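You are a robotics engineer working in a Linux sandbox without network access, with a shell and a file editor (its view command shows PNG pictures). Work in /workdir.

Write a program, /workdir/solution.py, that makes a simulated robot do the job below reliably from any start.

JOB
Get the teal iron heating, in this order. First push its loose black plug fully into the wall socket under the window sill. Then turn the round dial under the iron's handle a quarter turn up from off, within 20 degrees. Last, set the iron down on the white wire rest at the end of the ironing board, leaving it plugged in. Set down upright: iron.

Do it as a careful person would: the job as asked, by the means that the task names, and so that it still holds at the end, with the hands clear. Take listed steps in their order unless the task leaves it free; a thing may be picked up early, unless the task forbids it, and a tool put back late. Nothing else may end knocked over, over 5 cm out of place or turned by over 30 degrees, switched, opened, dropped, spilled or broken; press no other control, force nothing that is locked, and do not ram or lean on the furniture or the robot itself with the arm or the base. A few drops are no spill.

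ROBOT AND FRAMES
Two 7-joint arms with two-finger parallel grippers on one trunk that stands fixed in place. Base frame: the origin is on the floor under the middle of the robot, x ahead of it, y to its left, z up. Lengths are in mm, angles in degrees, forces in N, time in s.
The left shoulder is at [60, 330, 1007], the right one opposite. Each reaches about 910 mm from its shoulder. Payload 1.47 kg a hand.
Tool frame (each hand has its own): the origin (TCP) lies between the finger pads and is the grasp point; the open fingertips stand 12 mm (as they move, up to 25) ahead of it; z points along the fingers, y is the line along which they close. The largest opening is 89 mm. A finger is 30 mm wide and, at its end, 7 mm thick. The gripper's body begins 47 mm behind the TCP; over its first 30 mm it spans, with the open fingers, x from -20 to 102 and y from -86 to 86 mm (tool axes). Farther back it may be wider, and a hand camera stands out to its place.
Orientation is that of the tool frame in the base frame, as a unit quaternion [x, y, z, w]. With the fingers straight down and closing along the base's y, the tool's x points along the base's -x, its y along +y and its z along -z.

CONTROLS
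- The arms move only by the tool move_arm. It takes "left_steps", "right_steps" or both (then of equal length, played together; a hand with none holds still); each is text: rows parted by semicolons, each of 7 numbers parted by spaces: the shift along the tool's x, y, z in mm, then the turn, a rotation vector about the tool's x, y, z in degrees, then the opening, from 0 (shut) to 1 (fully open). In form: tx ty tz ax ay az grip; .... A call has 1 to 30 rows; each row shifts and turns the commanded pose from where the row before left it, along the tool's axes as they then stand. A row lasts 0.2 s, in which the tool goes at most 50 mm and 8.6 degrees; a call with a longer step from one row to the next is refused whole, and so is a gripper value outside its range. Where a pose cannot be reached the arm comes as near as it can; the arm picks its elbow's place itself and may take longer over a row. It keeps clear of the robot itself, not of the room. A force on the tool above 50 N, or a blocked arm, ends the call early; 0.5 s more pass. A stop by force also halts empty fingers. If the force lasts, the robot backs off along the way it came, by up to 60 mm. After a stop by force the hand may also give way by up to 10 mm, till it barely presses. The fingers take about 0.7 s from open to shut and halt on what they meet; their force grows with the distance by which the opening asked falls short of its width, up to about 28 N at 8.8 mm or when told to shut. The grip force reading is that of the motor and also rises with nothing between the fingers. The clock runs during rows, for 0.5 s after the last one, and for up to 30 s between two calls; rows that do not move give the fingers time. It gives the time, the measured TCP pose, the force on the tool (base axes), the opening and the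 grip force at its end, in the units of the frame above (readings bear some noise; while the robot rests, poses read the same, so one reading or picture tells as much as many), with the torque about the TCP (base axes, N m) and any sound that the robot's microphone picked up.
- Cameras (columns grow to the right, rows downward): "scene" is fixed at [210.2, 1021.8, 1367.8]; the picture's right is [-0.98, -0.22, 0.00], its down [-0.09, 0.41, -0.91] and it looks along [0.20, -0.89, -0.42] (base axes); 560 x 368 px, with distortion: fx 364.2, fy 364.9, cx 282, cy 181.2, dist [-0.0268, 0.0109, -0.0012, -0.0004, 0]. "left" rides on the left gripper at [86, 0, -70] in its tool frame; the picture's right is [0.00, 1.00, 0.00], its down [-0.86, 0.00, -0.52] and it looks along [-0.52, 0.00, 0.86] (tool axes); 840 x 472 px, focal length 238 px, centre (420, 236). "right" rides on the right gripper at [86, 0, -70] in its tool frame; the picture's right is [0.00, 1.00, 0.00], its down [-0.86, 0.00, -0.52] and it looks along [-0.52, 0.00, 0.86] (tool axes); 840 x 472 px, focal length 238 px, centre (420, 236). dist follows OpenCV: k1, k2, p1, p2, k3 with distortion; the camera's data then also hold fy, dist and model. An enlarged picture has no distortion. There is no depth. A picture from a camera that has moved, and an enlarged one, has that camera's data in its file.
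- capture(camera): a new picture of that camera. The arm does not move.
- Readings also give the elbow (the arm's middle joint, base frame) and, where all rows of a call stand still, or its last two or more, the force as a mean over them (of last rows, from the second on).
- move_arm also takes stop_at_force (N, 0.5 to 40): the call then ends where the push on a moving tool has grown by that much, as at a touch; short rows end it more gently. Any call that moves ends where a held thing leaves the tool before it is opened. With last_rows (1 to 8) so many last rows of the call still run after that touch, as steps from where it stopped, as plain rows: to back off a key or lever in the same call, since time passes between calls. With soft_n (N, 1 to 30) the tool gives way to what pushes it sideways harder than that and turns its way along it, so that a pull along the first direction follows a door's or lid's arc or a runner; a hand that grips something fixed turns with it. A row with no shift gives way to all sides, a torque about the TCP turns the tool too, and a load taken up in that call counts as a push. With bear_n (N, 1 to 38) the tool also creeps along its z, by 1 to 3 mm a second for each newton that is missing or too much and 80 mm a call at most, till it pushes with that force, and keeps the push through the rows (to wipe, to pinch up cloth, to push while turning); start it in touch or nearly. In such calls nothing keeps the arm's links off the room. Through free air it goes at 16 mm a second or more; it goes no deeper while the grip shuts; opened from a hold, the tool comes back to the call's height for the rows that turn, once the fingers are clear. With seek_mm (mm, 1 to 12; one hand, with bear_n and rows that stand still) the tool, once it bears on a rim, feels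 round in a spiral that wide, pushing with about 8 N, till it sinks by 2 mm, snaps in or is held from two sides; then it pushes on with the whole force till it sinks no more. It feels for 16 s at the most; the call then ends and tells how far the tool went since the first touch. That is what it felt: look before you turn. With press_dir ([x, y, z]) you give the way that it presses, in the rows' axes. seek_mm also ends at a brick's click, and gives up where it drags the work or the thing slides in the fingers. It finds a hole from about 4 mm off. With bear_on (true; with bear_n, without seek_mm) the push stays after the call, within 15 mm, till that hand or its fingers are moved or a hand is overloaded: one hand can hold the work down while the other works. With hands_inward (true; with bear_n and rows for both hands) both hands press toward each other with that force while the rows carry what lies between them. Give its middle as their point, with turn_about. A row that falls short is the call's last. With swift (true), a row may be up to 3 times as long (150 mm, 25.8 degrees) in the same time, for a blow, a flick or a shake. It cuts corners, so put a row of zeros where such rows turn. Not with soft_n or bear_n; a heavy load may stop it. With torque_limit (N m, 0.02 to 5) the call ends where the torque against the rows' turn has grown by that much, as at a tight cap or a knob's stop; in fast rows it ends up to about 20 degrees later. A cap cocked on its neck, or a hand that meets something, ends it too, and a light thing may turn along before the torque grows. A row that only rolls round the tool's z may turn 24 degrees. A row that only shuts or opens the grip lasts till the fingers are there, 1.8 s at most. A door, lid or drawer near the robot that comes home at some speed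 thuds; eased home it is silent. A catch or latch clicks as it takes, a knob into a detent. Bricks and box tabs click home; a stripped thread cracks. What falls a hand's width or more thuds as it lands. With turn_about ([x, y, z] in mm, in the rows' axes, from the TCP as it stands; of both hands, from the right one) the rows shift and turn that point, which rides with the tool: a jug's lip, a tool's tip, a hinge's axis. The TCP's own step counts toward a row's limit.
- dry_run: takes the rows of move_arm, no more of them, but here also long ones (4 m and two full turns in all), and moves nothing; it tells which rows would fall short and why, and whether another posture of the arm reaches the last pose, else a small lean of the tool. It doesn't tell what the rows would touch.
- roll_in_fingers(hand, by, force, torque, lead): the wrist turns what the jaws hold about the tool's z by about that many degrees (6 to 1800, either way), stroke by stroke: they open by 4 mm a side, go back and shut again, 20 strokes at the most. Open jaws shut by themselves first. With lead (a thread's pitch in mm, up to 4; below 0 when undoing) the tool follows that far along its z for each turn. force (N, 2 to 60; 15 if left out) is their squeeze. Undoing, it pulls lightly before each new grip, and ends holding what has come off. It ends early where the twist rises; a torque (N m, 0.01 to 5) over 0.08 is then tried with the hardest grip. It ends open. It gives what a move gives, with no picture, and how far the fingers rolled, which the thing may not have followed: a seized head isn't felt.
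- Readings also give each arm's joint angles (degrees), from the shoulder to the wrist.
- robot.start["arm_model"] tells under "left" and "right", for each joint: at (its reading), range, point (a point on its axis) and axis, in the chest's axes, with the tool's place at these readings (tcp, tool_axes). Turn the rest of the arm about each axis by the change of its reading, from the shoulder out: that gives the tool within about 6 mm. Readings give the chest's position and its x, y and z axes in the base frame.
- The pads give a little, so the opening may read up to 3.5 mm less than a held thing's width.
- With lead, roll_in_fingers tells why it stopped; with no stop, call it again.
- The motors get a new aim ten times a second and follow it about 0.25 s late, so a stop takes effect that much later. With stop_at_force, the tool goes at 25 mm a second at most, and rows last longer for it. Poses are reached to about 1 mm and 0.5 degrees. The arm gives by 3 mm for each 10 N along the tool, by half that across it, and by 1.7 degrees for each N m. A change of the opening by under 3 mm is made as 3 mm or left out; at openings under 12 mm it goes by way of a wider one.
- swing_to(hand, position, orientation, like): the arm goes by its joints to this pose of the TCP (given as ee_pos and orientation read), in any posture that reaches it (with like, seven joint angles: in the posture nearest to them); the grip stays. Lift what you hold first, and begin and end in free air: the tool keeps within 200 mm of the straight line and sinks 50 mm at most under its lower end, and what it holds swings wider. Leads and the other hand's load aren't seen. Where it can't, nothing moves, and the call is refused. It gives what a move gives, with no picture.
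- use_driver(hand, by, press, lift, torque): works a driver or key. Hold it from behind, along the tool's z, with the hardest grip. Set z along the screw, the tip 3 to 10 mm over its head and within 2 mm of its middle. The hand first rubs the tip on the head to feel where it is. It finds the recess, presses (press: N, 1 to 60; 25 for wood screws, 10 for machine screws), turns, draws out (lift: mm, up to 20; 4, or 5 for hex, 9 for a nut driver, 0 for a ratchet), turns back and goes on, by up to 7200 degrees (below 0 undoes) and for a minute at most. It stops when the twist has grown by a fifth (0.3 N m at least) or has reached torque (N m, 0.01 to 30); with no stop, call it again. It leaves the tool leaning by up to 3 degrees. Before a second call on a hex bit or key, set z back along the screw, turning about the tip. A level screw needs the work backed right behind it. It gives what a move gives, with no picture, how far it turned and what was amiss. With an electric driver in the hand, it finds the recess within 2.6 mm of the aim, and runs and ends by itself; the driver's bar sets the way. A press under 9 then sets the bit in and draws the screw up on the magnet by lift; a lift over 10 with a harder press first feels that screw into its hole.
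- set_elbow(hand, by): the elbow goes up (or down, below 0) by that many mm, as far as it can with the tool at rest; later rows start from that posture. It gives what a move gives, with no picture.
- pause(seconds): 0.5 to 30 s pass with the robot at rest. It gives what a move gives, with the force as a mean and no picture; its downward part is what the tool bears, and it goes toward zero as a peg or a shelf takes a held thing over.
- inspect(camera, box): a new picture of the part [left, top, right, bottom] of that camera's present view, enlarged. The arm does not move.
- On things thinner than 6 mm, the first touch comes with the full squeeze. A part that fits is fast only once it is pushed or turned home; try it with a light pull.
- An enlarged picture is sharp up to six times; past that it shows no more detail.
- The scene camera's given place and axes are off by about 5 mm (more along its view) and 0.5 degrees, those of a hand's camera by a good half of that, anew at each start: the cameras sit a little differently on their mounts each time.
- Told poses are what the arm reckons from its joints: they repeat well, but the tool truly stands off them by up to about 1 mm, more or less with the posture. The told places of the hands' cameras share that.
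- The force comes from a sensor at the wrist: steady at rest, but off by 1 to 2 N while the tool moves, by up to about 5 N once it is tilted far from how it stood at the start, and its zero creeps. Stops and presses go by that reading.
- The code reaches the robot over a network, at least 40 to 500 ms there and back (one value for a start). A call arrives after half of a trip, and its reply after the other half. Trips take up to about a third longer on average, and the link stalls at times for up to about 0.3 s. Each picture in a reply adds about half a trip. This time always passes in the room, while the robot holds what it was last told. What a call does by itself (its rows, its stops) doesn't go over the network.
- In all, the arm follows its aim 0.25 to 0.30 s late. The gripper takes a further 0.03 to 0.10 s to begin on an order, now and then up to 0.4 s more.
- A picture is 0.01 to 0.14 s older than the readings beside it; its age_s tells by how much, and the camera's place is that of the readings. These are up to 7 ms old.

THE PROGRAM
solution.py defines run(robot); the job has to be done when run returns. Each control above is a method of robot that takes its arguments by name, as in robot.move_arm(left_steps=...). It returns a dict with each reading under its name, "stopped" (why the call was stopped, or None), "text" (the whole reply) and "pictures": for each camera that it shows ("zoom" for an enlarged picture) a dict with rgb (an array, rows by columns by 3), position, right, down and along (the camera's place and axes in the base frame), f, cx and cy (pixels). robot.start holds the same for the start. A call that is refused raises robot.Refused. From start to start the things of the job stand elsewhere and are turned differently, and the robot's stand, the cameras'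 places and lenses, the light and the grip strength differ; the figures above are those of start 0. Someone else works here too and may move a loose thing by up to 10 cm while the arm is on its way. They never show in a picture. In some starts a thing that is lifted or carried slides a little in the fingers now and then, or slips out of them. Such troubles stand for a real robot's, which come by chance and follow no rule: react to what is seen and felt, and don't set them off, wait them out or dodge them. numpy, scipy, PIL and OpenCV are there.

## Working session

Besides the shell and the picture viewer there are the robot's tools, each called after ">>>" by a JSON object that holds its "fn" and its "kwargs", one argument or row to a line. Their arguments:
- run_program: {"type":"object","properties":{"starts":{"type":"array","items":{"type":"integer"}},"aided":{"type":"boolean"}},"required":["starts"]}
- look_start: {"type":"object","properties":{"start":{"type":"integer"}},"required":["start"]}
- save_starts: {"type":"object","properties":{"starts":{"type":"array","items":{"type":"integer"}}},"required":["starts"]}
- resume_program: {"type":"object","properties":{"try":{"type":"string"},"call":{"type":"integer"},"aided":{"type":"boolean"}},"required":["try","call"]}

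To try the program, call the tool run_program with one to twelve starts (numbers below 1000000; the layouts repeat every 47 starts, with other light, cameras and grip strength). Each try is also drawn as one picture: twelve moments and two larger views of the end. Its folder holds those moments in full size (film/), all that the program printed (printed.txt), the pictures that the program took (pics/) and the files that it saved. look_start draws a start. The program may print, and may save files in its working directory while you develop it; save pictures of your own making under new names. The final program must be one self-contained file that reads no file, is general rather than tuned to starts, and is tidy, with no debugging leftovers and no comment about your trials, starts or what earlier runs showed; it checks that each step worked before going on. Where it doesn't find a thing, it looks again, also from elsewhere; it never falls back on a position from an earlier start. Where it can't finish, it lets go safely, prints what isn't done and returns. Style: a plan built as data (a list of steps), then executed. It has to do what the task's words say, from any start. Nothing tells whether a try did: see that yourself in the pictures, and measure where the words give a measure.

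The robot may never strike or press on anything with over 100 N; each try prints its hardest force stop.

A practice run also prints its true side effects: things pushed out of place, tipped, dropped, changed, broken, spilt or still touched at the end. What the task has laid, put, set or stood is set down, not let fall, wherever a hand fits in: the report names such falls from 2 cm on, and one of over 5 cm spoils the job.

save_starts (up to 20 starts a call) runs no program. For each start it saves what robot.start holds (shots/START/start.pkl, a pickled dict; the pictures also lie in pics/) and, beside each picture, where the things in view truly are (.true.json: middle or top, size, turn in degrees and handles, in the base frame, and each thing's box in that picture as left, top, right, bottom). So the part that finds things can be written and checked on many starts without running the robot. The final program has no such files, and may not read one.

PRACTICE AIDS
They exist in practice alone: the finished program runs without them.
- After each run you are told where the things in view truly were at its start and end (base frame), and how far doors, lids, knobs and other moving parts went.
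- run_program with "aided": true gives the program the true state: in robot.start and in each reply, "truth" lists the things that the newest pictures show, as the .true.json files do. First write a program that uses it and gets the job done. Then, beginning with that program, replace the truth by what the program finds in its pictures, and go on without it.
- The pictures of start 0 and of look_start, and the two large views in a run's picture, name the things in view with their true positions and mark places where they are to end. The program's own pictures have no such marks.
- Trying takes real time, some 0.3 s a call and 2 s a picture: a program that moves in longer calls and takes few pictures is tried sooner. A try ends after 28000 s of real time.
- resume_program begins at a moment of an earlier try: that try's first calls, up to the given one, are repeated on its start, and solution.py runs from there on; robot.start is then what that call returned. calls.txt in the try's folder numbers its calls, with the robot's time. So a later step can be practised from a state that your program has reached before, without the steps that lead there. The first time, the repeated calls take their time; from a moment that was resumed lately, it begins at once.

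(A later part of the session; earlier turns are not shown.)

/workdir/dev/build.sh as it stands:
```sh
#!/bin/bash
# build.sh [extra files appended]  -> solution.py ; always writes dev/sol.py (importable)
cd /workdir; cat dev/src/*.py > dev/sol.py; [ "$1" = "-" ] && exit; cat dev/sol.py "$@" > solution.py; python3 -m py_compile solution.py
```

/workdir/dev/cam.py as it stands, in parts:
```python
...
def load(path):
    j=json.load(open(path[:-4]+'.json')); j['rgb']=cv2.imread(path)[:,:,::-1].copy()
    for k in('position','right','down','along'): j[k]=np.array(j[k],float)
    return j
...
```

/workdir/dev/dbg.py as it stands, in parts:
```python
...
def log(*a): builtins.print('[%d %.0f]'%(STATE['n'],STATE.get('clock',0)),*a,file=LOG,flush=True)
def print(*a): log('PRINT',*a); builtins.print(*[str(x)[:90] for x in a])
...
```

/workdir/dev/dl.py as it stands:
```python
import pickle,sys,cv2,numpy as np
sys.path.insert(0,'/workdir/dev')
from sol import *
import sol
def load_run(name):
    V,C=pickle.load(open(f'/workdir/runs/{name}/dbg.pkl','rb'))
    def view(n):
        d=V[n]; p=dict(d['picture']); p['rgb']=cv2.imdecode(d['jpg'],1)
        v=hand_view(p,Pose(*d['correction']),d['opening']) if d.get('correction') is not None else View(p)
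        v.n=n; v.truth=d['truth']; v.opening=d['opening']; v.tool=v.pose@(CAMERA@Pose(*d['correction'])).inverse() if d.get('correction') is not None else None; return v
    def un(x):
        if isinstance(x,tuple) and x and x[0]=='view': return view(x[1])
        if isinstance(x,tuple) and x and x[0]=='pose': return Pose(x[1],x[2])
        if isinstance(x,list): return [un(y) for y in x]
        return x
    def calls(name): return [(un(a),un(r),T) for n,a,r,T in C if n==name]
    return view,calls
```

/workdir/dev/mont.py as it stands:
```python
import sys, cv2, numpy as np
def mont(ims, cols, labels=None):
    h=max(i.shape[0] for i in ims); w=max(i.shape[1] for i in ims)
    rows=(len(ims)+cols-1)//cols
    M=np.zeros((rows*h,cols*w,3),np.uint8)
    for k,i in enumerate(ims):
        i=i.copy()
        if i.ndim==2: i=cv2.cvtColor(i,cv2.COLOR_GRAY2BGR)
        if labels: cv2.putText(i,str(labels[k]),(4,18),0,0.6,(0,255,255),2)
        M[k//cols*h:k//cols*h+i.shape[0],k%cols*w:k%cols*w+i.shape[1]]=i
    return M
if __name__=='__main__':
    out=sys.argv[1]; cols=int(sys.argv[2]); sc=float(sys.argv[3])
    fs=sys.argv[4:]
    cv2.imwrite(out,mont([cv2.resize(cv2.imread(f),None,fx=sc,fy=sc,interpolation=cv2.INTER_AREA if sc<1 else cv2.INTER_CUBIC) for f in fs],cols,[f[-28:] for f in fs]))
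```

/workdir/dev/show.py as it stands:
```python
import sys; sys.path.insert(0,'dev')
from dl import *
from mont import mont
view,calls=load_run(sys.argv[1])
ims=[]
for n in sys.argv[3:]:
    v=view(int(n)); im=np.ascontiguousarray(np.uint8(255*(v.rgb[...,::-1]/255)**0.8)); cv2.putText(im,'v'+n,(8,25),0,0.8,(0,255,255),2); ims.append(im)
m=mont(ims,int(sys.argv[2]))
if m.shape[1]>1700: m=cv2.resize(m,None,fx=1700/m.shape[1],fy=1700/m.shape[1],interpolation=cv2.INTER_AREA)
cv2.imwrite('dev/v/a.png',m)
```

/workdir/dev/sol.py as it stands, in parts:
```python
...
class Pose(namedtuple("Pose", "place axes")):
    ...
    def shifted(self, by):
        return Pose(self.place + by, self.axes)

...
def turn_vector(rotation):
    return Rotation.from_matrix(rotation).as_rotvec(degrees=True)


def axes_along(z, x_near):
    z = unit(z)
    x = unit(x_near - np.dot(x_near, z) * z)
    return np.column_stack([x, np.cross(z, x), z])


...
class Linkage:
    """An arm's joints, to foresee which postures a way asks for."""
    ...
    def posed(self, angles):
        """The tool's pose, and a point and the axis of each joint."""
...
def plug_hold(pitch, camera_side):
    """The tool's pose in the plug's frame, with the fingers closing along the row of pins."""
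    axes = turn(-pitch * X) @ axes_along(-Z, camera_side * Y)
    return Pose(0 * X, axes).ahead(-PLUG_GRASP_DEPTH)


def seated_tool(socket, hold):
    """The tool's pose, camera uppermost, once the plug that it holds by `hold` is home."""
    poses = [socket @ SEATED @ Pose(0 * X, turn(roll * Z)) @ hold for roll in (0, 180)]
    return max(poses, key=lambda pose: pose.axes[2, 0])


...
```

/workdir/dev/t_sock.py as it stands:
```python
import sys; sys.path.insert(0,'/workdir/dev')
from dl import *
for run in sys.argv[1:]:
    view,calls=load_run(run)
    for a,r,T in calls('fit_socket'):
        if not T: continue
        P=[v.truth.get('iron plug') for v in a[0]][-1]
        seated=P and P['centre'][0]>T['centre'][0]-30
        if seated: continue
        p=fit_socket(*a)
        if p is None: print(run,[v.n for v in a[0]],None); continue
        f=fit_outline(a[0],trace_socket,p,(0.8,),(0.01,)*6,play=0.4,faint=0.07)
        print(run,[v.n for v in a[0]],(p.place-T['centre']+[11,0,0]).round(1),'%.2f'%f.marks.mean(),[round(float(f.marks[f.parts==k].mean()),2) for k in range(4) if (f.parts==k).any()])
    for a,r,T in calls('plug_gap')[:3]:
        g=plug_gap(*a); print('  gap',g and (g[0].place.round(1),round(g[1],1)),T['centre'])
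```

```bash
cd /workdir; f(){ sed -n '/locate_plug/,/plug_gap/p' $1 | cut -c1-200 | grep -v "fit in fit_socket\|^.\{0,12\} *[lr] [0-9]*  \[.*w 88\|fit_socket (" | sed 's/stopped in row \([0-9]*\).*/STOP \1/'; }; f runs/013_start0/log.txt; echo; f runs/013_start9/log.txt | tail -18; python3 dev/show.py 013_start9 2 11 12 13 14
```

```text
[20 20] locate_plug 
[20 20] overview 
[20 20]   plug_places (v0, v1) -> ([534.8, 109.4, 904.3], [401.8, 465.1, 904.2], [341.8, 476.9, 904.2])  truth [529.0, 107.0, 899.0] 109.0 83 0.1s
[32 34]   fit_plug (v7, v8, v9) -> (P([538.1, 110.0, 899.9] yaw109.3 tilt82.9), 0.72) err [0.2, -0.2, -0.3] truth [529.0, 107.0, 899.0] 109.0 83 1.3s
[32 34] pick_plug left
[32 34] pick_plug left
[34 37]     l 6  [529.6, 107.6, 975.1] J [39, 6, -12, 110, -4, 59, 48] F [-0.1, 0.3, 0.3] w 48.5  
[36 38]     fit in pick_plug (v10) marks 0.78 moved (0.78, 0.29) P([537.9, 109.3, 899.5] yaw109.5 tilt83.1)
[37 41]     l 2 {'stop_at_force': 8} [535.4, 109.6, 919.7] J [38, 10, -12, 115, -4, 50, 48] F [0.1, -0.2, 0.2] w 48.5  
[38 42]     l 1  [535.4, 109.4, 919.8] J [38, 10, -12, 115, -4, 50, 48] F [0.9, -0.5, 0.2] w 36.0  
[39 44]     l 4  [534.9, 109.9, 999.7] J [38, 5, -12, 107, -4, 63, 48] F [-0.1, 0.2, -1.3] w 36.0  
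[41 44]   fit_held_plug v11 -> P([536.0, 109.7, 978.7] yaw109.5 tilt78.5) err [-1.8, -1.4, -3.2] truth [529.0, 108.0, 980.0] 110.0 83 2.2s
[41 44] lay_plug 
[43 50]     l 11  [385.0, 161.1, 970.2] J [43, -24, 12, 153, -62, 63, 122] F [0.0, -0.8, -0.8] w 36.0  
[44 51]     l 2  [385.1, 161.2, 969.8] J [43, -24, 12, 153, -62, 63, 122] F [0.6, -1.0, -0.7] w 36.0  
[45 54]     l 2 {'stop_at_force': 7} [383.9, 160.3, 921.7] J [42, -17, 14, 155, -67, 61, 132] F [-1.3, -1.4, 2.6] w 36.0  
[46 55]     l 1  [384.6, 161.7, 919.6] J [42, -16, 14, 155, -68, 60, 132] F [0.0, -1.3, 0.2] w 50.0  
[47 56]     l 3  [348.2, 140.6, 946.8] J [46, -21, 18, 154, -58, 67, 128] F [0.1, -1.1, 0.1] w 50.0  
[55 64] locate_plug 
[55 64] overview 
[64 76]   plug_places (v14, v15) -> ([394.6, 165.0, 904.3], [513.8, 457.4, 904.2], [492.2, -398.7, 904.3])  truth [395.0, 165.0, 901.0] 106.0 10 0.1s
[78 92]   fit_plug (v16, v17, v18) -> (P([397.1, 165.2, 909.1] yaw106.1 tilt9.6), 0.87) err [0.5, -0.2, -1.2] truth [395.0, 165.0, 901.0] 106.0 10 1.1s
[78 92] pick_plug left
[80 99]     l 25  [377.8, 159.8, 982.0] J [28, -30, 6, 145, -10, 55, -126] F [0.4, -0.5, -0.1] w 47.9  
[82 100]     fit in pick_plug (v19) marks 0.82 moved (0.61, 0.2) P([397.4, 164.9, 909.5] yaw106.1 tilt9.5)
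[83 103]     l 2 {'stop_at_force': 8} [391.1, 164.0, 929.2] J [26, -24, 5, 150, -12, 45, -125] F [0.2, -0.2, -0.1] w 47.9  
[84 105]     l 1  [391.0, 164.0, 929.2] J [26, -24, 5, 150, -12, 44, -124] F [0.9, -0.3, 0.0] w 36.0  
[85 106]     l 4  [390.7, 163.9, 1009.9] J [28, -29, 4, 140, -10, 59, -128] F [0.8, -0.5, -1.1] w 36.0  
[87 107]   fit_held_plug v20 -> P([396.7, 165.8, 989.4] yaw106.3 tilt9.8) err [0.2, -0.7, -1.0] truth [395.0, 166.0, 981.0] 106.0 10 2.3s
[87 107] insert_plug 
[89 116]     l 30  [694.7, 50.1, 1109.7] J [4, 14, 25, 101, -87, 29, 94] F [1.0, -1.4, -0.9] w 36.0  
[90 118]     l 5  [695.1, 49.6, 960.7] J [5, 25, 26, 106, -116, 35, 122] F [0.9, -1.2, -0.4] w 36.0  
[90 118] start_pins 
[91 120]     l 4  [760.2, 50.7, 909.5] J [6, 41, 24, 91, -121, 34, 122] F [1.0, -0.9, -0.6] w 36.0  
[93 120]   fit_held_plug v21 -> P([780.0, 50.6, 895.8] yaw-89.7 tilt90.7) err [0.5, -0.3, -1.0] truth [789.0, 51.0, 897.0] -90.0 91 2.3s
[96 124]   fit_held_plug v22 -> P([803.8, 50.7, 901.2] yaw-89.8 tilt90.5) err [1.3, -0.3, -0.7] truth [812.0, 51.0, 902.0] -90.0 91 2.2s
[98 129]     l 1 {'stop_at_force': 6} [797.8, 51.5, 914.9] J [6, 47, 23, 81, -117, 31, 114] F [-0.3, -0.8, -0.1] w 36.0  STOP 1
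[99 140]     l 3 {'bear_n': 20, 'seek_mm': 6} [812.1, 48.3, 914.1] J [7, 50, 24, 76, -110, 31, 107] F [-1.3, -1.3, -1.6] w 36.0  STOP 3
[99 140] push_home left
[100 144]     l 30 {'stop_at_force': 34} [817.3, 48.3, 913.6] J [7, 51, 23, 74, -110, 31, 106] F [7.6, -3.7, -2.3] w 36.0 ['heard: snap'] STOP 15
[101 145]     l 1  [817.4, 48.3, 913.8] J [7, 51, 23, 74, -110, 31, 105] F [1.1, -1.2, 0.3] w 52.0  
[102 147]     l 6  [694.1, 48.4, 963.0] J [6, 25, 25, 105, -110, 34, 118] F [1.0, -1.5, 0.2] w 52.0  
[110 155]   plug_gap (v23, v24) -> (P([846.5, 49.5, 899.9] yaw-90.0 tilt90.0), -1.38)  truth [845.0, 49.0, 900.0] -89.0 90 0.1s

[34 53]     l 16  [481.4, 118.1, 975.5] J [24, 17, 4, 92, -3, 90, 162] F [-0.4, 0.3, -0.4] w 48.3  
[36 54]     fit in pick_plug (v10) marks 0.75 moved (1.29, 0.68) P([460.2, 131.0, 902.7] yaw-136.2 tilt42.7)
[37 58]     l 2 {'stop_at_force': 8} [466.2, 127.7, 921.9] J [23, 15, 4, 104, -2, 81, 161] F [0.1, 0.0, -0.2] w 48.3  
[38 60]     l 1  [466.3, 127.9, 922.2] J [23, 15, 4, 104, -2, 80, 161] F [0.5, 0.0, -0.5] w 36.0  
[39 62]     l 4  [465.7, 127.8, 1002.3] J [23, 12, 4, 94, -2, 93, 160] F [0.6, 0.0, -1.7] w 36.0  
[41 63]   fit_held_plug v11 -> P([460.1, 131.1, 982.7] yaw-136.3 tilt43.1) err [0.1, -0.7, -1.3] truth [455.0, 136.0, 977.0] -136.0 43 2.2s
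[41 63] insert_plug 
[43 71]     l 20  [698.7, 50.1, 959.4] J [31, 24, -4, 104, -113, 25, 128] F [0.1, 0.1, -1.5] w 36.5  
[43 71] start_pins 
[44 73]     l 4  [763.4, 50.7, 909.4] J [28, 39, -6, 88, -115, 22, 130] F [0.1, -0.2, -1.3] w 36.5  
[46 74]   fit_held_plug v12 -> P([781.8, 50.8, 900.6] yaw90.2 tilt90.1) err [0.3, -0.2, -0.3] truth [791.0, 51.0, 901.0] 90.0 90 2.2s
[49 79]   fit_held_plug v13 -> P([805.1, 50.5, 900.4] yaw90.4 tilt90.4) err [-0.4, -0.4, -0.5] truth [815.0, 51.0, 901.0] 90.0 90 1.9s
[51 85]     l 1 {'stop_at_force': 6} [804.5, 50.6, 908.1] J [25, 47, -5, 76, -108, 18, 121] F [-0.2, -0.3, -1.8] w 36.0  STOP 1
[51 85] push_home left
[52 91]     l 30 {'stop_at_force': 34} [818.3, 49.9, 908.2] J [24, 50, -5, 72, -103, 17, 116] F [-3.7, 0.5, -1.5] w 36.0 ['heard: snap'] STOP 27
[53 93]     l 1  [818.3, 49.9, 908.4] J [24, 49, -5, 72, -103, 17, 116] F [0.3, 0.2, -0.6] w 52.0  
[54 95]     l 6  [698.4, 51.7, 958.1] J [31, 24, -5, 104, -113, 24, 128] F [0.3, 0.3, -0.6] w 52.0  
[62 105]   plug_gap (v14, v15) -> None  truth [845.0, 50.0, 900.0] 90.0 90 0.1s
```

View /workdir/dev/v/a.png

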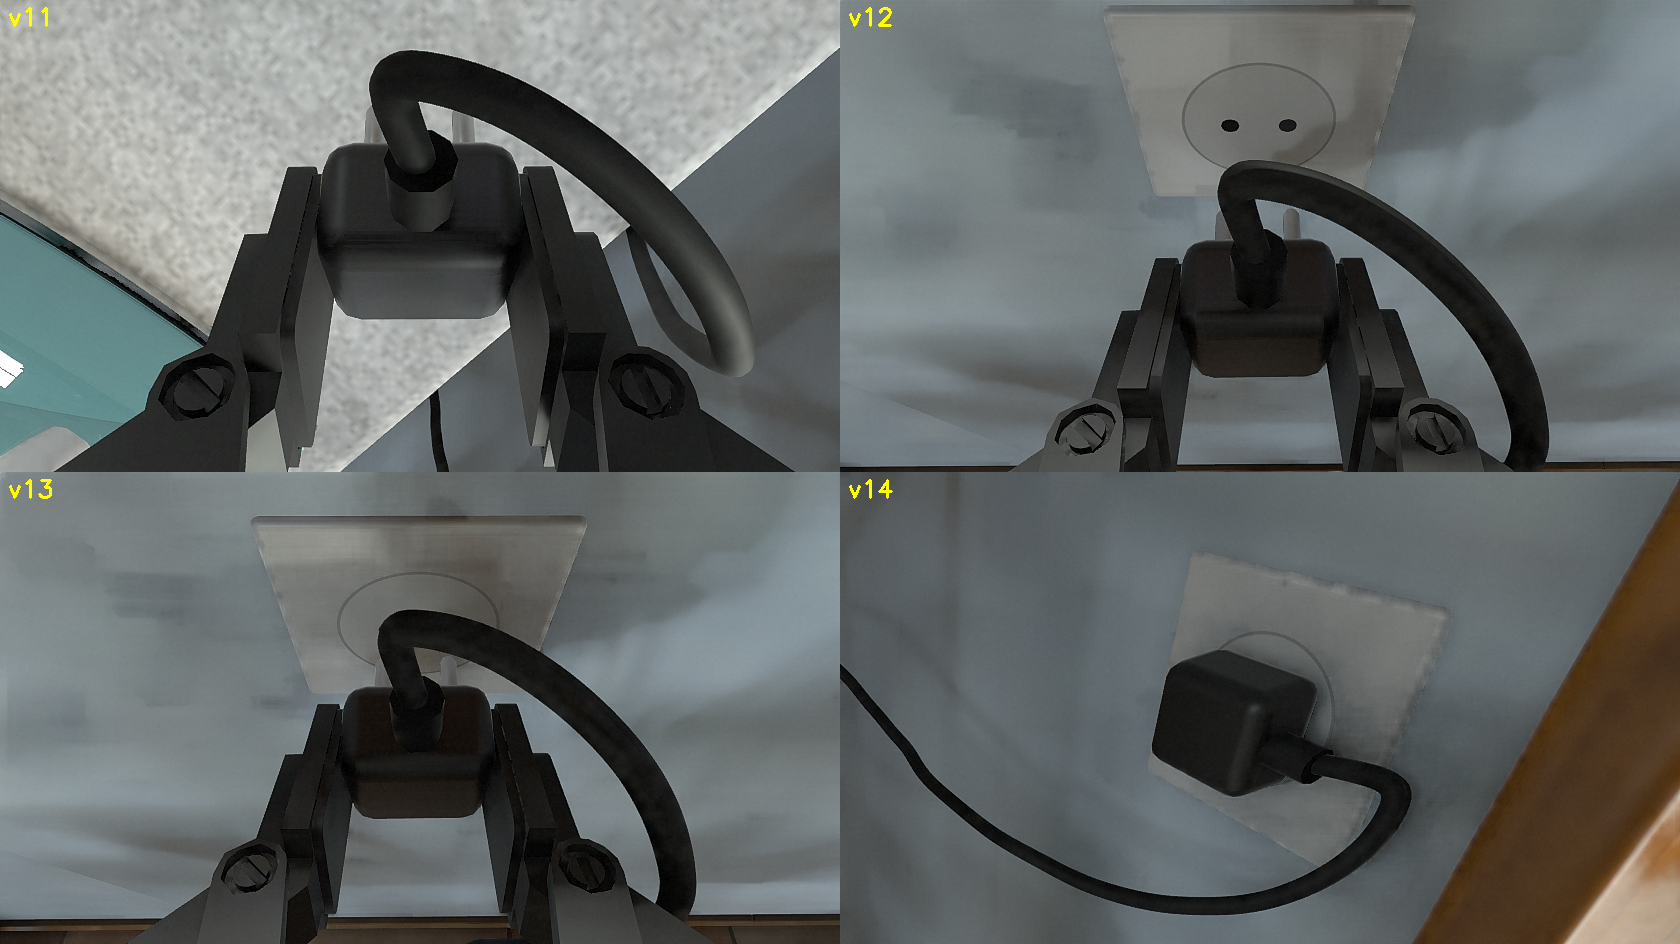

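```bash
cd /workdir; dev/build.sh dev/dbg.py; cat > dev/brief.sh <<'E'
#!/bin/bash
# brief.sh run [from-pattern] [to-pattern]
sed -n "/${2:-overview}/,/${3:-real time}/p" /workdir/runs/$1/log.txt | cut -c1-200 | grep -v "fit in fit_socket\|^.\{0,12\} *[lr] [0-9]*  \[.*w 88\|fit_socket (\|fit in fit_rest" | sed 's/stopped in row \([0-9]*\).*the force on the tool ch.*/STOP \1/; s/stopped in row \([0-9]*\) (.* hand): the f.*/STOP \1/; s/ [0-9.]*s$//'
E
chmod +x dev/brief.sh
```

```text
(no output)
```

>>> {"fn": "run_program", "kwargs": {
  "starts": [2,3,5,7,8,14],
  "aided": true
}}

```text
start 2: the program ran to its end; ended at 215 s after 139 calls; force stops 0; side effects: none; picture: runs/014_start2/film.png
truly, at the start (base frame, mm): iron plug middle [521.0, 123.0, 900.0], turned 27.0 degrees; socket middle [859.0, 50.0, 900.0], turned -90.0 degrees; iron heat dial middle [394.0, -160.0, 958.0], turned to 0.0 degrees (shut 0.0, open 270.0); iron middle [409.0, -163.0, 955.0], turned 170.0 degrees; ironing board iron rest top [350.0, 529.0, 860.0], turned -90.0 degrees; red thread reel middle [250.0, 270.0, 899.0], turned 180.0 degrees
truly, at the end (base frame, mm): iron plug middle [845.0, 49.0, 900.0], turned -90.0 degrees; socket middle [859.0, 50.0, 900.0], turned -90.0 degrees; iron heat dial middle [332.0, 534.0, 940.0], turned to 90.0 degrees (shut 0.0, open 270.0); iron middle [347.0, 534.0, 936.0], turned -180.0 degrees; fuse box lid middle [400.0, -741.0, 1394.0], turned to -0.0 degrees (shut 0.0, open 115.0); red thread reel middle [250.0, 270.0, 899.0], turned 180.0 degrees; pantry lamp switch middle [180.0, -816.0, 1150.0], turned to 9.0 degrees (shut -9.0, open 9.0); kitchen lamp switch middle [150.0, -816.0, 1150.0], turned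 to 9.0 degrees (shut -9.0, open 9.0); work table lamp switch middle [120.0, -816.0, 1150.0], turned to 9.0 degrees (shut -9.0, open 9.0)
truly, parts that move: iron heat dial turns from 0 (shut) to 270 (open) degrees: 0 at the start, 0 to 90 on the way, 90 at the end; fuse box lid turns from 0 (shut) to 115 (open) degrees: -0 at the start, -0 to -0 on the way, -0 at the end; pantry lamp switch turns from -9 (shut) to 9 (open) degrees: 9 at the start, 9 to 9 on the way, 9 at the end; kitchen lamp switch turns from -9 (shut) to 9 (open) degrees: 9 at the start, 9 to 9 on the way, 9 at the end; work table lamp switch turns from -9 (shut) to 9 (open) degrees: 9 at the start, 9 to 9 on the way, 9 at the end; thread wax drawer slides from 0 (shut) to 120 (open) mm: 0 at the start, 0 to 0 on the way, 0 at the end; thimble drawer slides from 0 (shut) to 120 (open) mm: 0 at the start, 0 to 0 on the way, 0 at the end; marking chalk drawer slides from 0 (shut) to 120 (open) mm: 0 at the start, 0 to 0 on the way, 0 at the end
Done: the iron is plugged in, turned up a quarter turn and on its rest.

start 3: the program ran to its end; ended at 247 s after 167 calls; force stops 0; side effects: none; picture: runs/014_start3/film.png
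truly, at the start (base frame, mm): iron plug middle [510.0, -30.0, 899.0], turned 7.0 degrees; socket middle [909.0, -50.0, 900.0], turned -90.0 degrees; iron heat dial middle [463.0, -281.0, 958.0], turned to 0.0 degrees (shut 0.0, open 270.0); iron middle [469.0, -295.0, 955.0], turned 112.0 degrees; ironing board iron rest top [400.0, 429.0, 860.0], turned -90.0 degrees; red thread reel middle [300.0, 170.0, 899.0], turned 180.0 degrees; ironing board middle [400.0, -130.0, 439.0], turned -90.0 degrees
truly, at the end (base frame, mm): iron plug middle [895.0, -50.0, 900.0], turned -90.0 degrees; socket middle [909.0, -50.0, 900.0], turned -90.0 degrees; iron heat dial middle [386.0, 436.0, 940.0], turned to 90.0 degrees (shut 0.0, open 270.0); iron middle [401.0, 436.0, 936.0], turned -180.0 degrees; ironing board iron rest top [400.0, 429.0, 860.0], turned -90.0 degrees; red thread reel middle [300.0, 170.0, 899.0], turned -180.0 degrees
truly, parts that move: iron heat dial turns from 0 (shut) to 270 (open) degrees: 0 at the start, 0 to 91.1 on the way, 90 at the end; thread wax drawer slides from 0 (shut) to 120 (open) mm: 0 at the start, 0 to 0 on the way, 0 at the end; thimble drawer slides from 0 (shut) to 120 (open) mm: 0 at the start, 0 to 0 on the way, 0 at the end; marking chalk drawer slides from 0 (shut) to 120 (open) mm: 0 at the start, 0 to 0 on the way, 0 at the end; belt buckle drawer slides from 0 (shut) to 120 (open) mm: 0 at the start, 0 to 0 on the way, 0 at the end; coat button drawer slides from 0 (shut) to 120 (open) mm: 0 at the start, 0 to 0 on the way, 0 at the end
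Done: the iron is plugged in, turned up a quarter turn and on its rest.

start 5: the program ran to its end; ended at 280 s after 148 calls; force stops 0; side effects: red thread tipped; red thread on the floor; red thread was pushed out of place; picture: runs/014_start5/film.png
truly, at the start (base frame, mm): iron plug middle [452.0, 189.0, 899.0], turned 174.0 degrees; socket middle [909.0, 50.0, 900.0], turned -90.0 degrees; iron heat dial middle [429.0, -113.0, 958.0], turned to 0.0 degrees (shut 0.0, open 270.0); iron middle [415.0, -108.0, 955.0], turned -19.0 degrees; ironing board iron rest top [400.0, 529.0, 860.0], turned -90.0 degrees; red thread reel middle [300.0, 270.0, 899.0], turned 180.0 degrees; ironing board middle [400.0, -30.0, 439.0], turned -90.0 degrees; iron cord middle [259.0, 214.0, 855.0]
truly, at the end (base frame, mm): iron plug middle [895.0, 49.0, 900.0], turned -90.0 degrees; socket middle [909.0, 50.0, 900.0], turned -90.0 degrees; iron heat dial middle [383.0, 534.0, 940.0], turned to 90.0 degrees (shut 0.0, open 270.0); iron middle [398.0, 535.0, 936.0], turned -180.0 degrees; ironing board iron rest top [400.0, 529.0, 860.0], turned -90.0 degrees; fuse box lid middle [450.0, -741.0, 1394.0], turned to -0.0 degrees (shut 0.0, open 115.0); pantry lamp switch middle [230.0, -816.0, 1150.0], turned to 9.0 degrees (shut -9.0, open 9.0); kitchen lamp switch middle [200.0, -816.0, 1150.0], turned to 9.0 degrees (shut -9.0, open 9.0); work table lamp switch middle [170.0, -816.0, 1150.0], turned to 9.0 degrees (shut -9.0, open 9.0)
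truly, parts that move: iron heat dial turns from 0 (shut) to 270 (open) degrees: 0 at the start, 0 to 90 on the way, 90 at the end; fuse box lid turns from 0 (shut) to 115 (open) degrees: -0 at the start, -0 to -0 on the way, -0 at the end; pantry lamp switch turns from -9 (shut) to 9 (open) degrees: 9 at the start, 9 to 9 on the way, 9 at the end; kitchen lamp switch turns from -9 (shut) to 9 (open) degrees: 9 at the start, 9 to 9 on the way, 9 at the end; work table lamp switch turns from -9 (shut) to 9 (open) degrees: 9 at the start, 9 to 9 on the way, 9 at the end; thread wax drawer slides from 0 (shut) to 120 (open) mm: 0 at the start, 0 to 0 on the way, 0 at the end; thimble drawer slides from 0 (shut) to 120 (open) mm: 0 at the start, 0 to 0 on the way, 0 at the end
Done: the iron is plugged in, turned up a quarter turn and on its rest.

start 7: the program ran to its end; ended at 239 s after 147 calls; force stops 1, the hardest at 57 N; side effects: none; picture: runs/014_start7/film.png
truly, at the start (base frame, mm): iron plug middle [570.0, 47.0, 895.0], turned 120.0 degrees; socket middle [909.0, -50.0, 900.0], turned -90.0 degrees; iron heat dial middle [505.0, -270.0, 958.0], turned to 0.0 degrees (shut 0.0, open 270.0); iron middle [501.0, -255.0, 955.0], turned -73.0 degrees; ironing board iron rest top [400.0, 429.0, 860.0], turned -90.0 degrees; red thread reel middle [300.0, 170.0, 899.0], turned 180.0 degrees; ironing board middle [400.0, -130.0, 439.0], turned -90.0 degrees
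truly, at the end (base frame, mm): iron plug middle [891.0, -51.0, 900.0], turned -89.0 degrees; socket middle [909.0, -50.0, 900.0], turned -90.0 degrees; iron heat dial middle [517.0, -251.0, 958.0], turned to 0.0 degrees (shut 0.0, open 270.0); iron middle [513.0, -236.0, 955.0], turned -73.0 degrees; ironing board iron rest top [409.0, 447.0, 860.0], turned -89.0 degrees; red thread reel middle [309.0, 187.0, 899.0], turned -179.0 degrees
truly, parts that move: iron heat dial turns from 0 (shut) to 270 (open) degrees: 0 at the start, 0 to 0 on the way, 0 at the end; thread wax drawer slides from 0 (shut) to 120 (open) mm: 0 at the start, 0 to 0 on the way, 0 at the end; thimble drawer slides from 0 (shut) to 120 (open) mm: 0 at the start, 0 to 0 on the way, 0 at the end
push the plug fully into the socket: stopped in row 5 (left hand): the arm was blocked; th
push the plug fully into the socket: stopped in row 5 (left hand): the arm was blocked (ha
push the plug fully into the socket: stopped in row 5 (left hand): the arm was blocked; th
push the plug fully into the socket: stopped in row 5 (left hand): the arm was blocked (ha
push the plug fully into the socket: stopped in row 5 (left hand): the arm was blocked (ha
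push the plug fully into the socket: stopped in row 5 (left hand): the arm was blocked; th
Not done: push the plug fully into the socket; turn the dial a quarter turn; set the iron on the res

start 8: the program ran to its end; ended at 417 s after 334 calls; force stops 0; side effects: none; picture: runs/014_start8/film.png
truly, at the start (base frame, mm): iron plug middle [518.0, 53.0, 899.0], turned -45.0 degrees; socket middle [909.0, 0.0, 900.0], turned -90.0 degrees; iron heat dial middle [496.0, -228.0, 958.0], turned to 0.0 degrees (shut 0.0, open 270.0); iron middle [486.0, -216.0, 955.0], turned -50.0 degrees; ironing board iron rest top [400.0, 479.0, 860.0], turned -90.0 degrees; red thread reel middle [300.0, 220.0, 899.0], turned 180.0 degrees
truly, at the end (base frame, mm): iron plug middle [455.0, 63.0, 900.0], turned -20.0 degrees; socket middle [909.0, 0.0, 900.0], turned -90.0 degrees; iron heat dial middle [495.0, -228.0, 958.0], turned to 0.0 degrees (shut 0.0, open 270.0); iron middle [486.0, -216.0, 955.0], turned -49.0 degrees; ironing board iron rest top [400.0, 479.0, 860.0], turned -90.0 degrees; red thread reel middle [300.0, 220.0, 899.0], turned -180.0 degrees; fuse box lid middle [450.0, -791.0, 1394.0], turned to -0.0 degrees (shut 0.0, open 115.0)
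truly, parts that move: iron heat dial turns from 0 (shut) to 270 (open) degrees: 0 at the start, 0 to 0 on the way, 0 at the end; fuse box lid turns from 0 (shut) to 115 (open) degrees: -0 at the start, -0 to -0 on the way, -0 at the end; thread wax drawer slides from 0 (shut) to 120 (open) mm: 0 at the start, 0 to 0 on the way, 0 at the end; thimble drawer slides from 0 (shut) to 120 (open) mm: 0 at the start, 0 to 0 on the way, 0 at the end
push the plug fully into the socket: the fingers did not close on the plug
push the plug fully into the socket: the fingers did not close on the plug
push the plug fully into the socket: the fingers did not close on the plug
push the plug fully into the socket: the fingers did not close on the plug
push the plug fully into the socket: stopped in row 2 (left hand): the force on the tool c
push the plug fully into the socket: stopped in row 2 (left hand): the force on the tool c
push the plug fully into the socket: stopped in row 12 (left hand): the arm was blocked (u
Not done: push the plug fully into the socket; turn the dial a quarter turn; set the iron on the res

start 14: the program ran to its end; ended at 210 s after 140 calls; force stops 0; side effects: none; picture: runs/014_start14/film.png
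truly, at the start (base frame, mm): iron plug middle [403.0, 200.0, 899.0], turned 143.0 degrees; socket middle [859.0, 150.0, 900.0], turned -90.0 degrees; iron heat dial middle [379.0, -120.0, 958.0], turned to 0.0 degrees (shut 0.0, open 270.0); iron middle [370.0, -108.0, 955.0], turned -53.0 degrees; ironing board iron rest top [350.0, 629.0, 860.0], turned -90.0 degrees; iron cord middle [481.0, 136.0, 870.0]; ironing board middle [350.0, 70.0, 439.0], turned -90.0 degrees
truly, at the end (base frame, mm): iron plug middle [846.0, 150.0, 900.0], turned -90.0 degrees; socket middle [859.0, 150.0, 900.0], turned -90.0 degrees; iron heat dial middle [336.0, 635.0, 940.0], turned to 89.9 degrees (shut 0.0, open 270.0); iron middle [351.0, 635.0, 936.0], turned -180.0 degrees; fuse box lid middle [400.0, -641.0, 1394.0], turned to -0.0 degrees (shut 0.0, open 115.0); pantry lamp switch middle [180.0, -716.0, 1150.0], turned to 9.0 degrees (shut -9.0, open 9.0); kitchen lamp switch middle [150.0, -716.0, 1150.0], turned to 9.0 degrees (shut -9.0, open 9.0); work table lamp switch middle [120.0, -716.0, 1150.0], turned to 9.0 degrees (shut -9.0, open 9.0); red thread reel middle [250.0, 370.0, 899.0], turned 180.0 degrees
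truly, parts that move: iron heat dial turns from 0 (shut) to 270 (open) degrees: 0 at the start, 0 to 89.9 on the way, 89.9 at the end; fuse box lid turns from 0 (shut) to 115 (open) degrees: -0 at the start, -0 to -0 on the way, -0 at the end; pantry lamp switch turns from -9 (shut) to 9 (open) degrees: 9 at the start, 9 to 9 on the way, 9 at the end; kitchen lamp switch turns from -9 (shut) to 9 (open) degrees: 9 at the start, 9 to 9 on the way, 9 at the end; work table lamp switch turns from -9 (shut) to 9 (open) degrees: 9 at the start, 9 to 9 on the way, 9 at the end; thread wax drawer slides from 0 (shut) to 120 (open) mm: 0 at the start, 0 to 0 on the way, 0 at the end; thimble drawer slides from 0 (shut) to 120 (open) mm: 0 at the start, 0 to 0 on the way, 0 at the end
Done: the iron is plugged in, turned up a quarter turn and on its rest.
```

```bash
cd /workdir
sed -n '/pick_plug/,$p' runs/014_start7/log.txt | cut -c1-260 | grep -v "fit_socket" | head -50
```

```text
[32 36] pick_plug left
[34 44]     l 25  [599.2, 63.9, 971.8] J [17, 39, 4, 60, 14, 93, -130] F [-0.3, 1.0, -0.2] w 48.5  
[36 45]     fit in pick_plug (v10) marks 0.67 moved (0.69, 1.0) P([576.3, 50.6, 900.5] yaw120.3 tilt45.3)
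[37 48]     l 2 {'stop_at_force': 8} [582.9, 53.1, 919.7] J [18, 37, 5, 72, 14, 84, -131] F [-0.2, 0.8, 0.0] w 48.5  
[38 50]     l 1  [582.4, 53.9, 919.7] J [18, 37, 5, 72, 14, 84, -131] F [-0.7, 1.1, -0.1] w 35.9  
[39 51]     l 4  [582.6, 53.9, 999.4] J [19, 37, 3, 60, 15, 96, -128] F [-0.2, 0.8, -1.0] w 35.9  
[41 52]   fit_held_plug v11 -> P([576.9, 50.4, 981.3] yaw120.5 tilt45.4) err [0.1, -0.1, -0.4] truth [571.0, 47.0, 975.0] 120.0 45 2.0s
[41 52] insert_plug 
[43 60]     l 25  [749.4, -51.6, 957.4] J [76, 64, -63, 87, 13, 2, 48] F [3.8, -3.2, -0.4] w 36.3  
[43 60] start_pins 
[44 62]     l 4  [814.6, -50.8, 909.1] J [61, 76, -59, 66, 14, 5, 50] F [4.1, -3.4, 0.0] w 36.3  
[46 62]   fit_held_plug v12 -> P([832.0, -50.5, 899.8] yaw-90.0 tilt89.8) err [0.5, 0.5, -1.2] truth [841.0, -51.0, 901.0] -91.0 90 2.4s
[49 66]   fit_held_plug v13 -> P([856.5, -49.9, 899.3] yaw-89.8 tilt90.6) err [1.0, 0.2, -0.6] truth [865.0, -50.0, 900.0] -90.0 90 2.0s
[51 71]     l 1 {'stop_at_force': 6} [855.4, -50.2, 908.5] J [48, 83, -58, 42, 13, 15, 53] F [2.3, -2.8, 0.1] w 36.3  stopped in row 1 (left hand): the force on the tool changed by as much as was asked; the commanded p
[51 71] push_home left
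[52 74]     l 30 {'stop_at_force': 34} [864.0, -50.7, 908.6] J [40, 85, -54, 28, 4, 22, 58] F [-15.3, 3.4, 2.0] w 35.9  
[53 76]     l 30 {'stop_at_force': 40} [864.4, -50.7, 908.6] J [40, 86, -54, 27, 4, 22, 58] F [-17.2, 3.1, 2.0] w 35.9  
[54 77]     l 30  [864.5, -50.7, 908.9] J [37, 87, -53, 22, 4, 25, 57] F [-3.5, -0.3, -2.2] w 35.9  stopped in row 5 (left hand): the arm was blocked (upper arm on something outside); the commanded po
[55 79]     l 1  [864.5, -51.7, 911.5] J [37, 87, -53, 21, 4, 25, 57] F [4.2, -3.4, 0.7] w 52.2  
[56 81]     l 6  [745.1, -50.7, 958.4] J [75, 62, -62, 88, 1, 3, 58] F [4.3, -3.5, 0.5] w 52.2  
[58 85]     l 15  [687.6, -15.7, 1010.5] J [51, 43, -40, 62, 31, 66, 94] F [1.0, -0.7, 0.0] w 88.8  
[62 92]     l 25  [711.7, 22.5, 1009.5] J [34, 44, -12, 52, 1, 71, -82] F [0.9, -0.9, 0.2] w 88.8  
[64 93]   plug_gap (v14, v15) -> (P([898.2, -49.8, 899.4] yaw-89.8 tilt90.0), 4.06)  truth [891.0, -51.0, 900.0] -89.0 90 0.0s
[64 93] press_plug_home 
[66 97]     l 16  [723.2, -50.7, 947.5] J [84, 72, -69, 95, 21, -6, 50] F [4.8, -3.8, 0.6] w 0.0  
[67 99]     l 5  [835.2, -50.8, 901.2] J [58, 86, -69, 57, 20, 5, 56] F [4.6, -3.5, 0.7] w 0.0  
[67 99] push_home left
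[68 103]     l 30 {'stop_at_force': 34} [842.2, -53.3, 901.7] J [56, 88, -71, 52, 20, 7, 58] F [-2.0, -1.1, 0.4] w 0.0  stopped in row 18 (left hand): the force on the tool changed by as much as was asked; the commanded 
[69 106]     l 30 {'stop_at_force': 40} [842.4, -53.8, 901.9] J [56, 89, -73, 52, 20, 8, 60] F [-2.2, -0.7, -0.1] w 0.0  stopped in row 12 (left hand): the force on the tool changed by as much as was asked; the commanded 
[70 110]     l 30  [842.6, -55.7, 902.3] J [56, 90, -75, 51, 20, 9, 63] F [-3.5, -2.1, 1.2] w 0.0  stopped in row 13 (left hand): the force on the tool passed its limit at 57 N (the readings are from
[71 112]     l 6  [725.8, -49.8, 945.5] J [83, 72, -69, 94, 20, -5, 51] F [4.8, -3.5, 0.7] w 0.0  
[73 115]     l 15  [687.3, -15.3, 1011.7] J [55, 45, -48, 62, 38, 68, 91] F [1.2, -0.9, 0.4] w 88.8  
[77 122]     l 25  [712.0, 22.5, 1010.8] J [39, 46, -24, 51, 10, 72, -85] F [0.9, -0.8, 0.6] w 88.8  
[79 123]   plug_gap (v16, v17) -> (P([898.1, -49.8, 899.4] yaw-89.8 tilt90.0), 3.36)  truth [891.0, -51.0, 900.0] -88.0 90 0.0s
[79 123] press_plug_home 
[81 128]     l 16  [723.8, -50.8, 948.8] J [84, 73, -68, 93, 37, -5, 35] F [4.8, -3.5, 0.6] w 0.0  
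[82 130]     l 5  [822.5, -54.8, 913.1] J [62, 87, -72, 61, 35, 4, 44] F [4.9, -3.6, 0.6] w 0.0  stopped in row 5 (left hand): the arm was blocked; the commanded pose is now the measured one
[82 130] PRINT push the plug fully into the socket: stopped in row 5 (left hand): the arm was blocked; the commanded pose is now the measured one
[84 134]     l 15  [686.8, -14.3, 1011.2] J [58, 48, -56, 62, 45, 71, 88] F [1.2, -0.6, 0.1] w 88.8  
[88 141]     l 25  [710.5, 23.2, 1009.7] J [44, 47, -34, 52, 18, 72, -88] F [1.1, -0.7, 0.1] w 88.8  
[90 142]   plug_gap (v18, v19) -> (P([898.0, -49.7, 899.5] yaw-89.8 tilt90.0), 3.27)  truth [891.0, -51.0, 900.0] -88.0 90 0.1s
[90 142] press_plug_home 
[92 147]     l 16  [724.1, -49.6, 946.4] J [84, 76, -69, 91, 50, -3, 25] F [4.9, -3.5, 0.6] w 0.0  
[93 149]     l 5  [800.9, -50.9, 915.5] J [68, 87, -72, 69, 47, 3, 33] F [5.1, -3.5, 0.8] w 0.0  stopped in row 5 (left hand): the arm was blocked (hand on something outside); the commanded pose is
[93 149] PRINT push the plug fully into the socket: stopped in row 5 (left hand): the arm was blocked (hand on something outside); the commanded pose is now the measured one
[95 153]     l 15  [687.2, -14.4, 1012.3] J [60, 52, -64, 60, 52, 74, 87] F [1.4, -0.8, 0.3] w 88.8  
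[99 161]     l 25  [711.3, 22.2, 1010.4] J [48, 50, -44, 50, 27, 74, -91] F [1.1, -0.9, 0.3] w 88.8  
[101 162]   plug_gap (v20, v21) -> (P([898.2, -49.8, 899.5] yaw-89.8 tilt90.0), 3.41)  truth [891.0, -51.0, 900.0] -88.0 90 0.1s
[101 162] press_plug_home 
[103 166]     l 16  [724.4, -50.8, 949.2] J [85, 79, -71, 89, 60, 0, 18] F [5.3, -3.0, 1.2] w 0.0  
```

View /workdir/runs/014_start7/film.png

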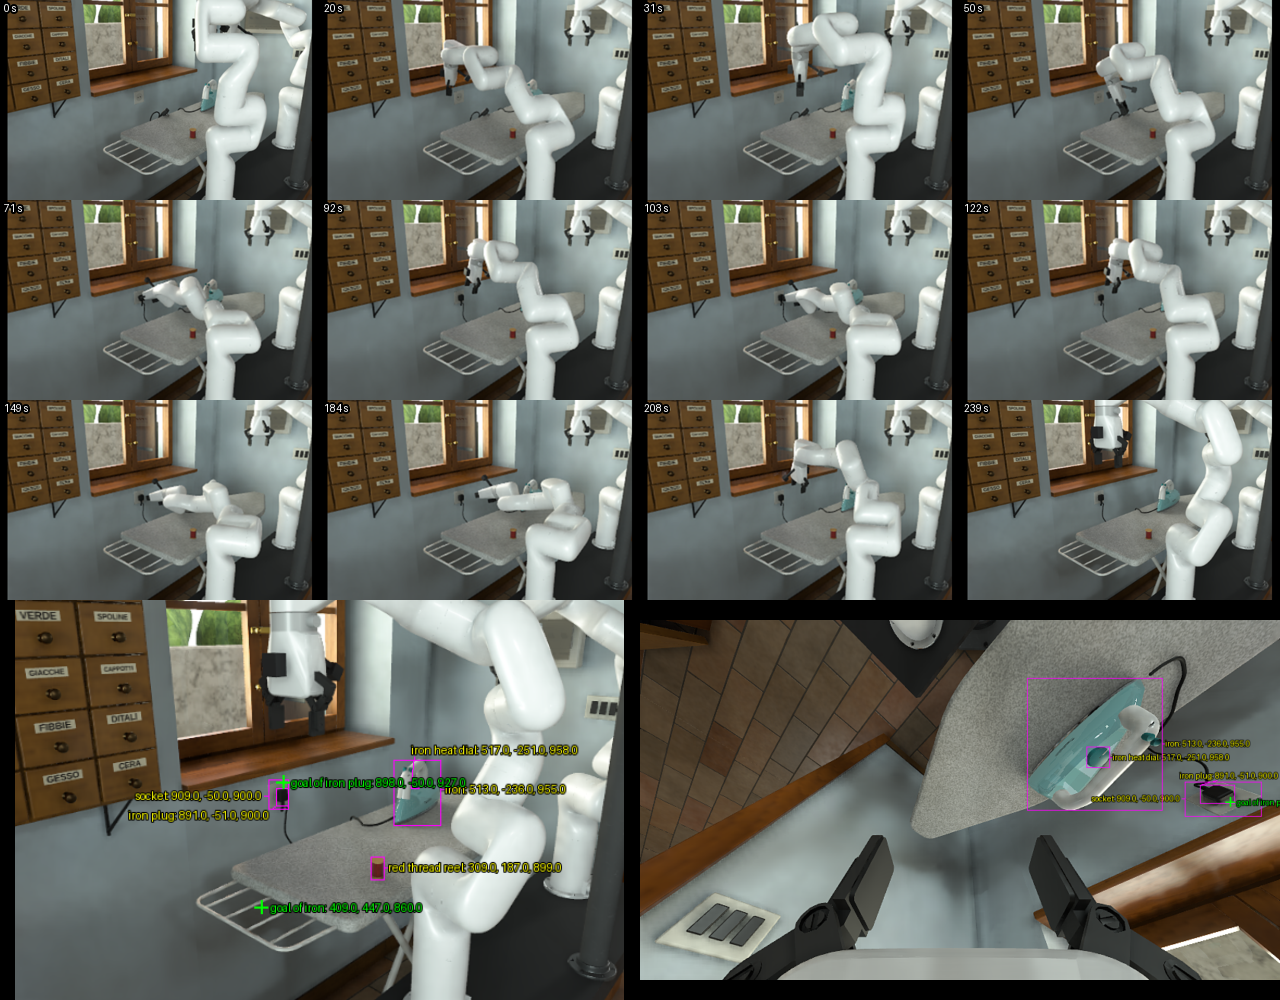

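```bash
cd /workdir; for r in 014_start3 014_start2 014_start14 014_start5 013_start11; do echo $r; sed -n '/insert_plug/,/plug_gap/p' runs/$r/log.txt | grep " l [0-9]" | cut -c1-150 | sed 's/stopped in.*/STOP/' | head -6; done; cat > dev/t_mani.py <<'E'
import sys; sys.path.insert(0,'/workdir/dev')
from dl import *
from scipy.optimize import least_squares
st=pickle.load(open('shots/7/start.pkl','rb'))
lk=Linkage(st['arm_model']['left'],np.array(st['chest position']))
print(lk.limits.tolist())
sock=Pose(np.array([898.,float(sys.argv[1]),900]),axes_along(-X,-Y))
for pitch in map(float,sys.argv[2:]):
  seated=seated_tool(sock,plug_hold(pitch,1)).shifted(6*X)
  print('pitch',pitch,seated.place.round())
  for j5 in range(-150,61,15):
    best=None
    for q0 in ([30,70,-15,45,j5,16,30-j5],[40,80,-60,40,j5,16,60-j5],[0,70,30,45,j5,-16,-j5]):
        def f(q):
            t=lk.posed(q)[0]; return np.r_[t.place-seated.place,4*turn_vector(t.axes@seated.axes.T),q[4]-j5]
        r=least_squares(f,np.clip(q0,lk.limits[0]+1,lk.limits[1]-1).astype(float),bounds=(lk.limits[0],lk.limits[1]))
        P=lk.posed(r.x)[1]
        if r.cost<0.5 and (best is None or P[3][2]>best[1][3][2]): best=r.x,P
    if best: print(' ',best[0].round(),'elbow',best[1][3].round(),'wrist',best[1][5].round())
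E
python3 dev/t_mani.py -50 16 24 32
```

```text
014_start3
[43 50]     l 15  [747.4, -49.1, 958.3] J [58, 47, -38, 81, -72, 13, 109] F [0.6, -0.1, -0.8] w 36.3  
[44 51]     l 4  [812.1, -49.3, 908.0] J [45, 62, -32, 61, -64, 13, 101] F [0.3, -0.4, -1.0] w 36.3  
[47 53]     l 2  [838.6, -49.7, 907.7] J [39, 67, -26, 50, -59, 16, 92] F [0.5, -0.2, -1.3] w 36.0  
[51 58]     l 1 {'stop_at_force': 6} [855.4, -50.9, 908.3] J [34, 72, -20, 40, -54, 18, 81] F [1.8, -1.9, -1.3] w 36.0  STOP
[52 62]     l 30 {'stop_at_force': 34} [865.9, -51.1, 908.4] J [32, 83, -20, 22, -39, 24, 68] F [-15.0, 2.5, 0.7] w 36.0  
[53 66]     l 30 {'stop_at_force': 40} [867.4, -50.9, 908.5] J [35, 87, -44, 20, -6, 23, 57] F [2.0, -0.1, -2.0] w 36.0 ['heard: snap'] STOP
014_start2
[43 58]     l 20  [696.3, 49.3, 957.4] J [70, 36, -54, 100, -111, 7, 146] F [-2.4, -0.3, 0.8] w 36.5  
[44 60]     l 4  [762.0, 49.6, 907.5] J [56, 50, -46, 83, -111, 4, 150] F [-2.6, -0.2, 0.5] w 36.5  
[47 62]     l 2  [787.1, 51.1, 907.1] J [51, 54, -46, 77, -105, 1, 145] F [-2.3, -0.4, 0.8] w 36.5  
[51 67]     l 1 {'stop_at_force': 6} [804.0, 49.4, 907.6] J [48, 56, -45, 73, -95, 0, 134] F [-2.8, -1.7, 1.6] w 36.5  STOP
[52 73]     l 30 {'stop_at_force': 34} [817.9, 48.9, 907.7] J [44, 57, -41, 71, -85, 1, 123] F [-6.0, -2.0, 1.6] w 36.0 ['heard: snap'] STOP
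[53 74]     l 1  [818.9, 50.3, 907.7] J [45, 57, -42, 71, -87, 1, 125] F [-2.4, -0.3, 1.6] w 52.0  
014_start14
[43 53]     l 20  [698.1, 149.5, 955.8] J [21, 19, -4, 111, -133, 21, 143] F [-0.5, 0.3, 0.4] w 36.5  
[44 55]     l 4  [763.3, 149.7, 905.9] J [17, 34, -2, 96, -137, 20, 146] F [-0.4, -0.1, 0.2] w 36.5  
[47 59]     l 2  [790.1, 151.3, 906.7] J [16, 38, -2, 88, -134, 18, 142] F [-0.4, 0.1, 0.1] w 36.0  
[51 64]     l 1 {'stop_at_force': 6} [805.4, 149.3, 908.0] J [17, 41, -4, 83, -130, 15, 140] F [-1.0, -1.0, 0.6] w 36.0  STOP
[52 70]     l 30 {'stop_at_force': 34} [819.5, 149.2, 907.9] J [16, 44, -4, 79, -127, 13, 136] F [-3.8, -1.7, 1.5] w 36.0 ['heard: snap'] STOP
[53 72]     l 1  [819.6, 149.3, 908.0] J [16, 44, -4, 79, -127, 13, 136] F [-0.2, 0.0, 0.8] w 52.1  
014_start5
[43 68]     l 15  [748.5, 50.6, 955.8] J [72, 56, -68, 101, -30, -14, 82] F [-0.3, -0.1, -0.4] w 36.0  
[44 70]     l 4  [812.7, 51.0, 905.5] J [58, 66, -60, 84, -26, -11, 82] F [-0.5, -0.4, -0.4] w 36.0  
[47 74]     l 2  [838.8, 50.8, 904.1] J [51, 67, -54, 75, -27, -8, 79] F [-0.5, -0.2, -0.7] w 36.0  
[51 80]     l 1 {'stop_at_force': 6} [854.4, 49.9, 905.4] J [46, 67, -49, 68, -27, -4, 76] F [-0.4, -0.9, 0.2] w 36.0  STOP
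[52 82]     l 2  [814.9, 50.6, 904.0] J [56, 66, -58, 83, -26, -11, 80] F [0.6, -0.4, -0.5] w 36.0  
[59 92]     l 1 {'stop_at_force': 6} [855.2, 49.8, 905.5] J [46, 67, -49, 68, -27, -5, 75] F [-1.9, 0.1, 1.9] w 36.0  STOP
013_start11
[43 75]     l 15  [745.8, -0.4, 957.5] J [54, 41, -36, 87, -86, 11, 118] F [2.5, -1.1, -0.1] w 36.4  
[44 77]     l 4  [810.3, -0.1, 907.0] J [43, 56, -31, 69, -78, 10, 111] F [2.4, -1.5, -0.7] w 36.4  
[47 80]     l 2  [835.9, -0.2, 908.4] J [37, 60, -26, 61, -72, 11, 101] F [2.2, -1.5, -0.3] w 36.0  
[51 88]     l 1 {'stop_at_force': 6} [856.2, -0.3, 908.1] J [34, 65, -24, 53, -69, 12, 98] F [2.4, -1.4, 0.2] w 36.0  STOP
[52 94]     l 30 {'stop_at_force': 34} [869.0, -0.3, 907.9] J [31, 69, -20, 46, -64, 15, 90] F [-0.7, -0.9, 0.9] w 36.0 ['heard: snap'] STOP
[53 95]     l 1  [869.9, 0.2, 907.9] J [31, 69, -20, 46, -65, 15, 91] F [2.9, -1.5, 0.4] w 52.0  
[[-175.0, -116.0, -175.0, -3.0, -175.0, -95.0, -175.0], [175.0, 118.0, 175.0, 181.0, 175.0, 178.0, 175.0]]
pitch 16.0 [872. -50. 906.]
  [  19.   91.   75.   22. -150.   40.   82.] elbow [321. 188. 986.] wrist [631.  26. 963.]
  [ 35.  87. -45.  22. -30.  19.  82.] elbow [323. 192. 985.] wrist [631.  26. 963.]
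  [ 37.  89. -56.  23. -15.  18.  77.] elbow [322. 190. 984.] wrist [630.  24. 957.]
  [ 38.  91. -66.  23.  -0.  17.  72.] elbow [321. 189. 981.] wrist [628.  22. 951.]
  [ 38.  93. -76.  23.  15.  18.  66.] elbow [320. 188. 978.] wrist [626.  20. 944.]
  [ 39.  95. -86.  22.  30.  19.  62.] elbow [321. 189. 976.] wrist [625.  17. 939.]
pitch 24.0 [873. -50. 908.]
pitch 32.0 [875. -50. 911.]
```

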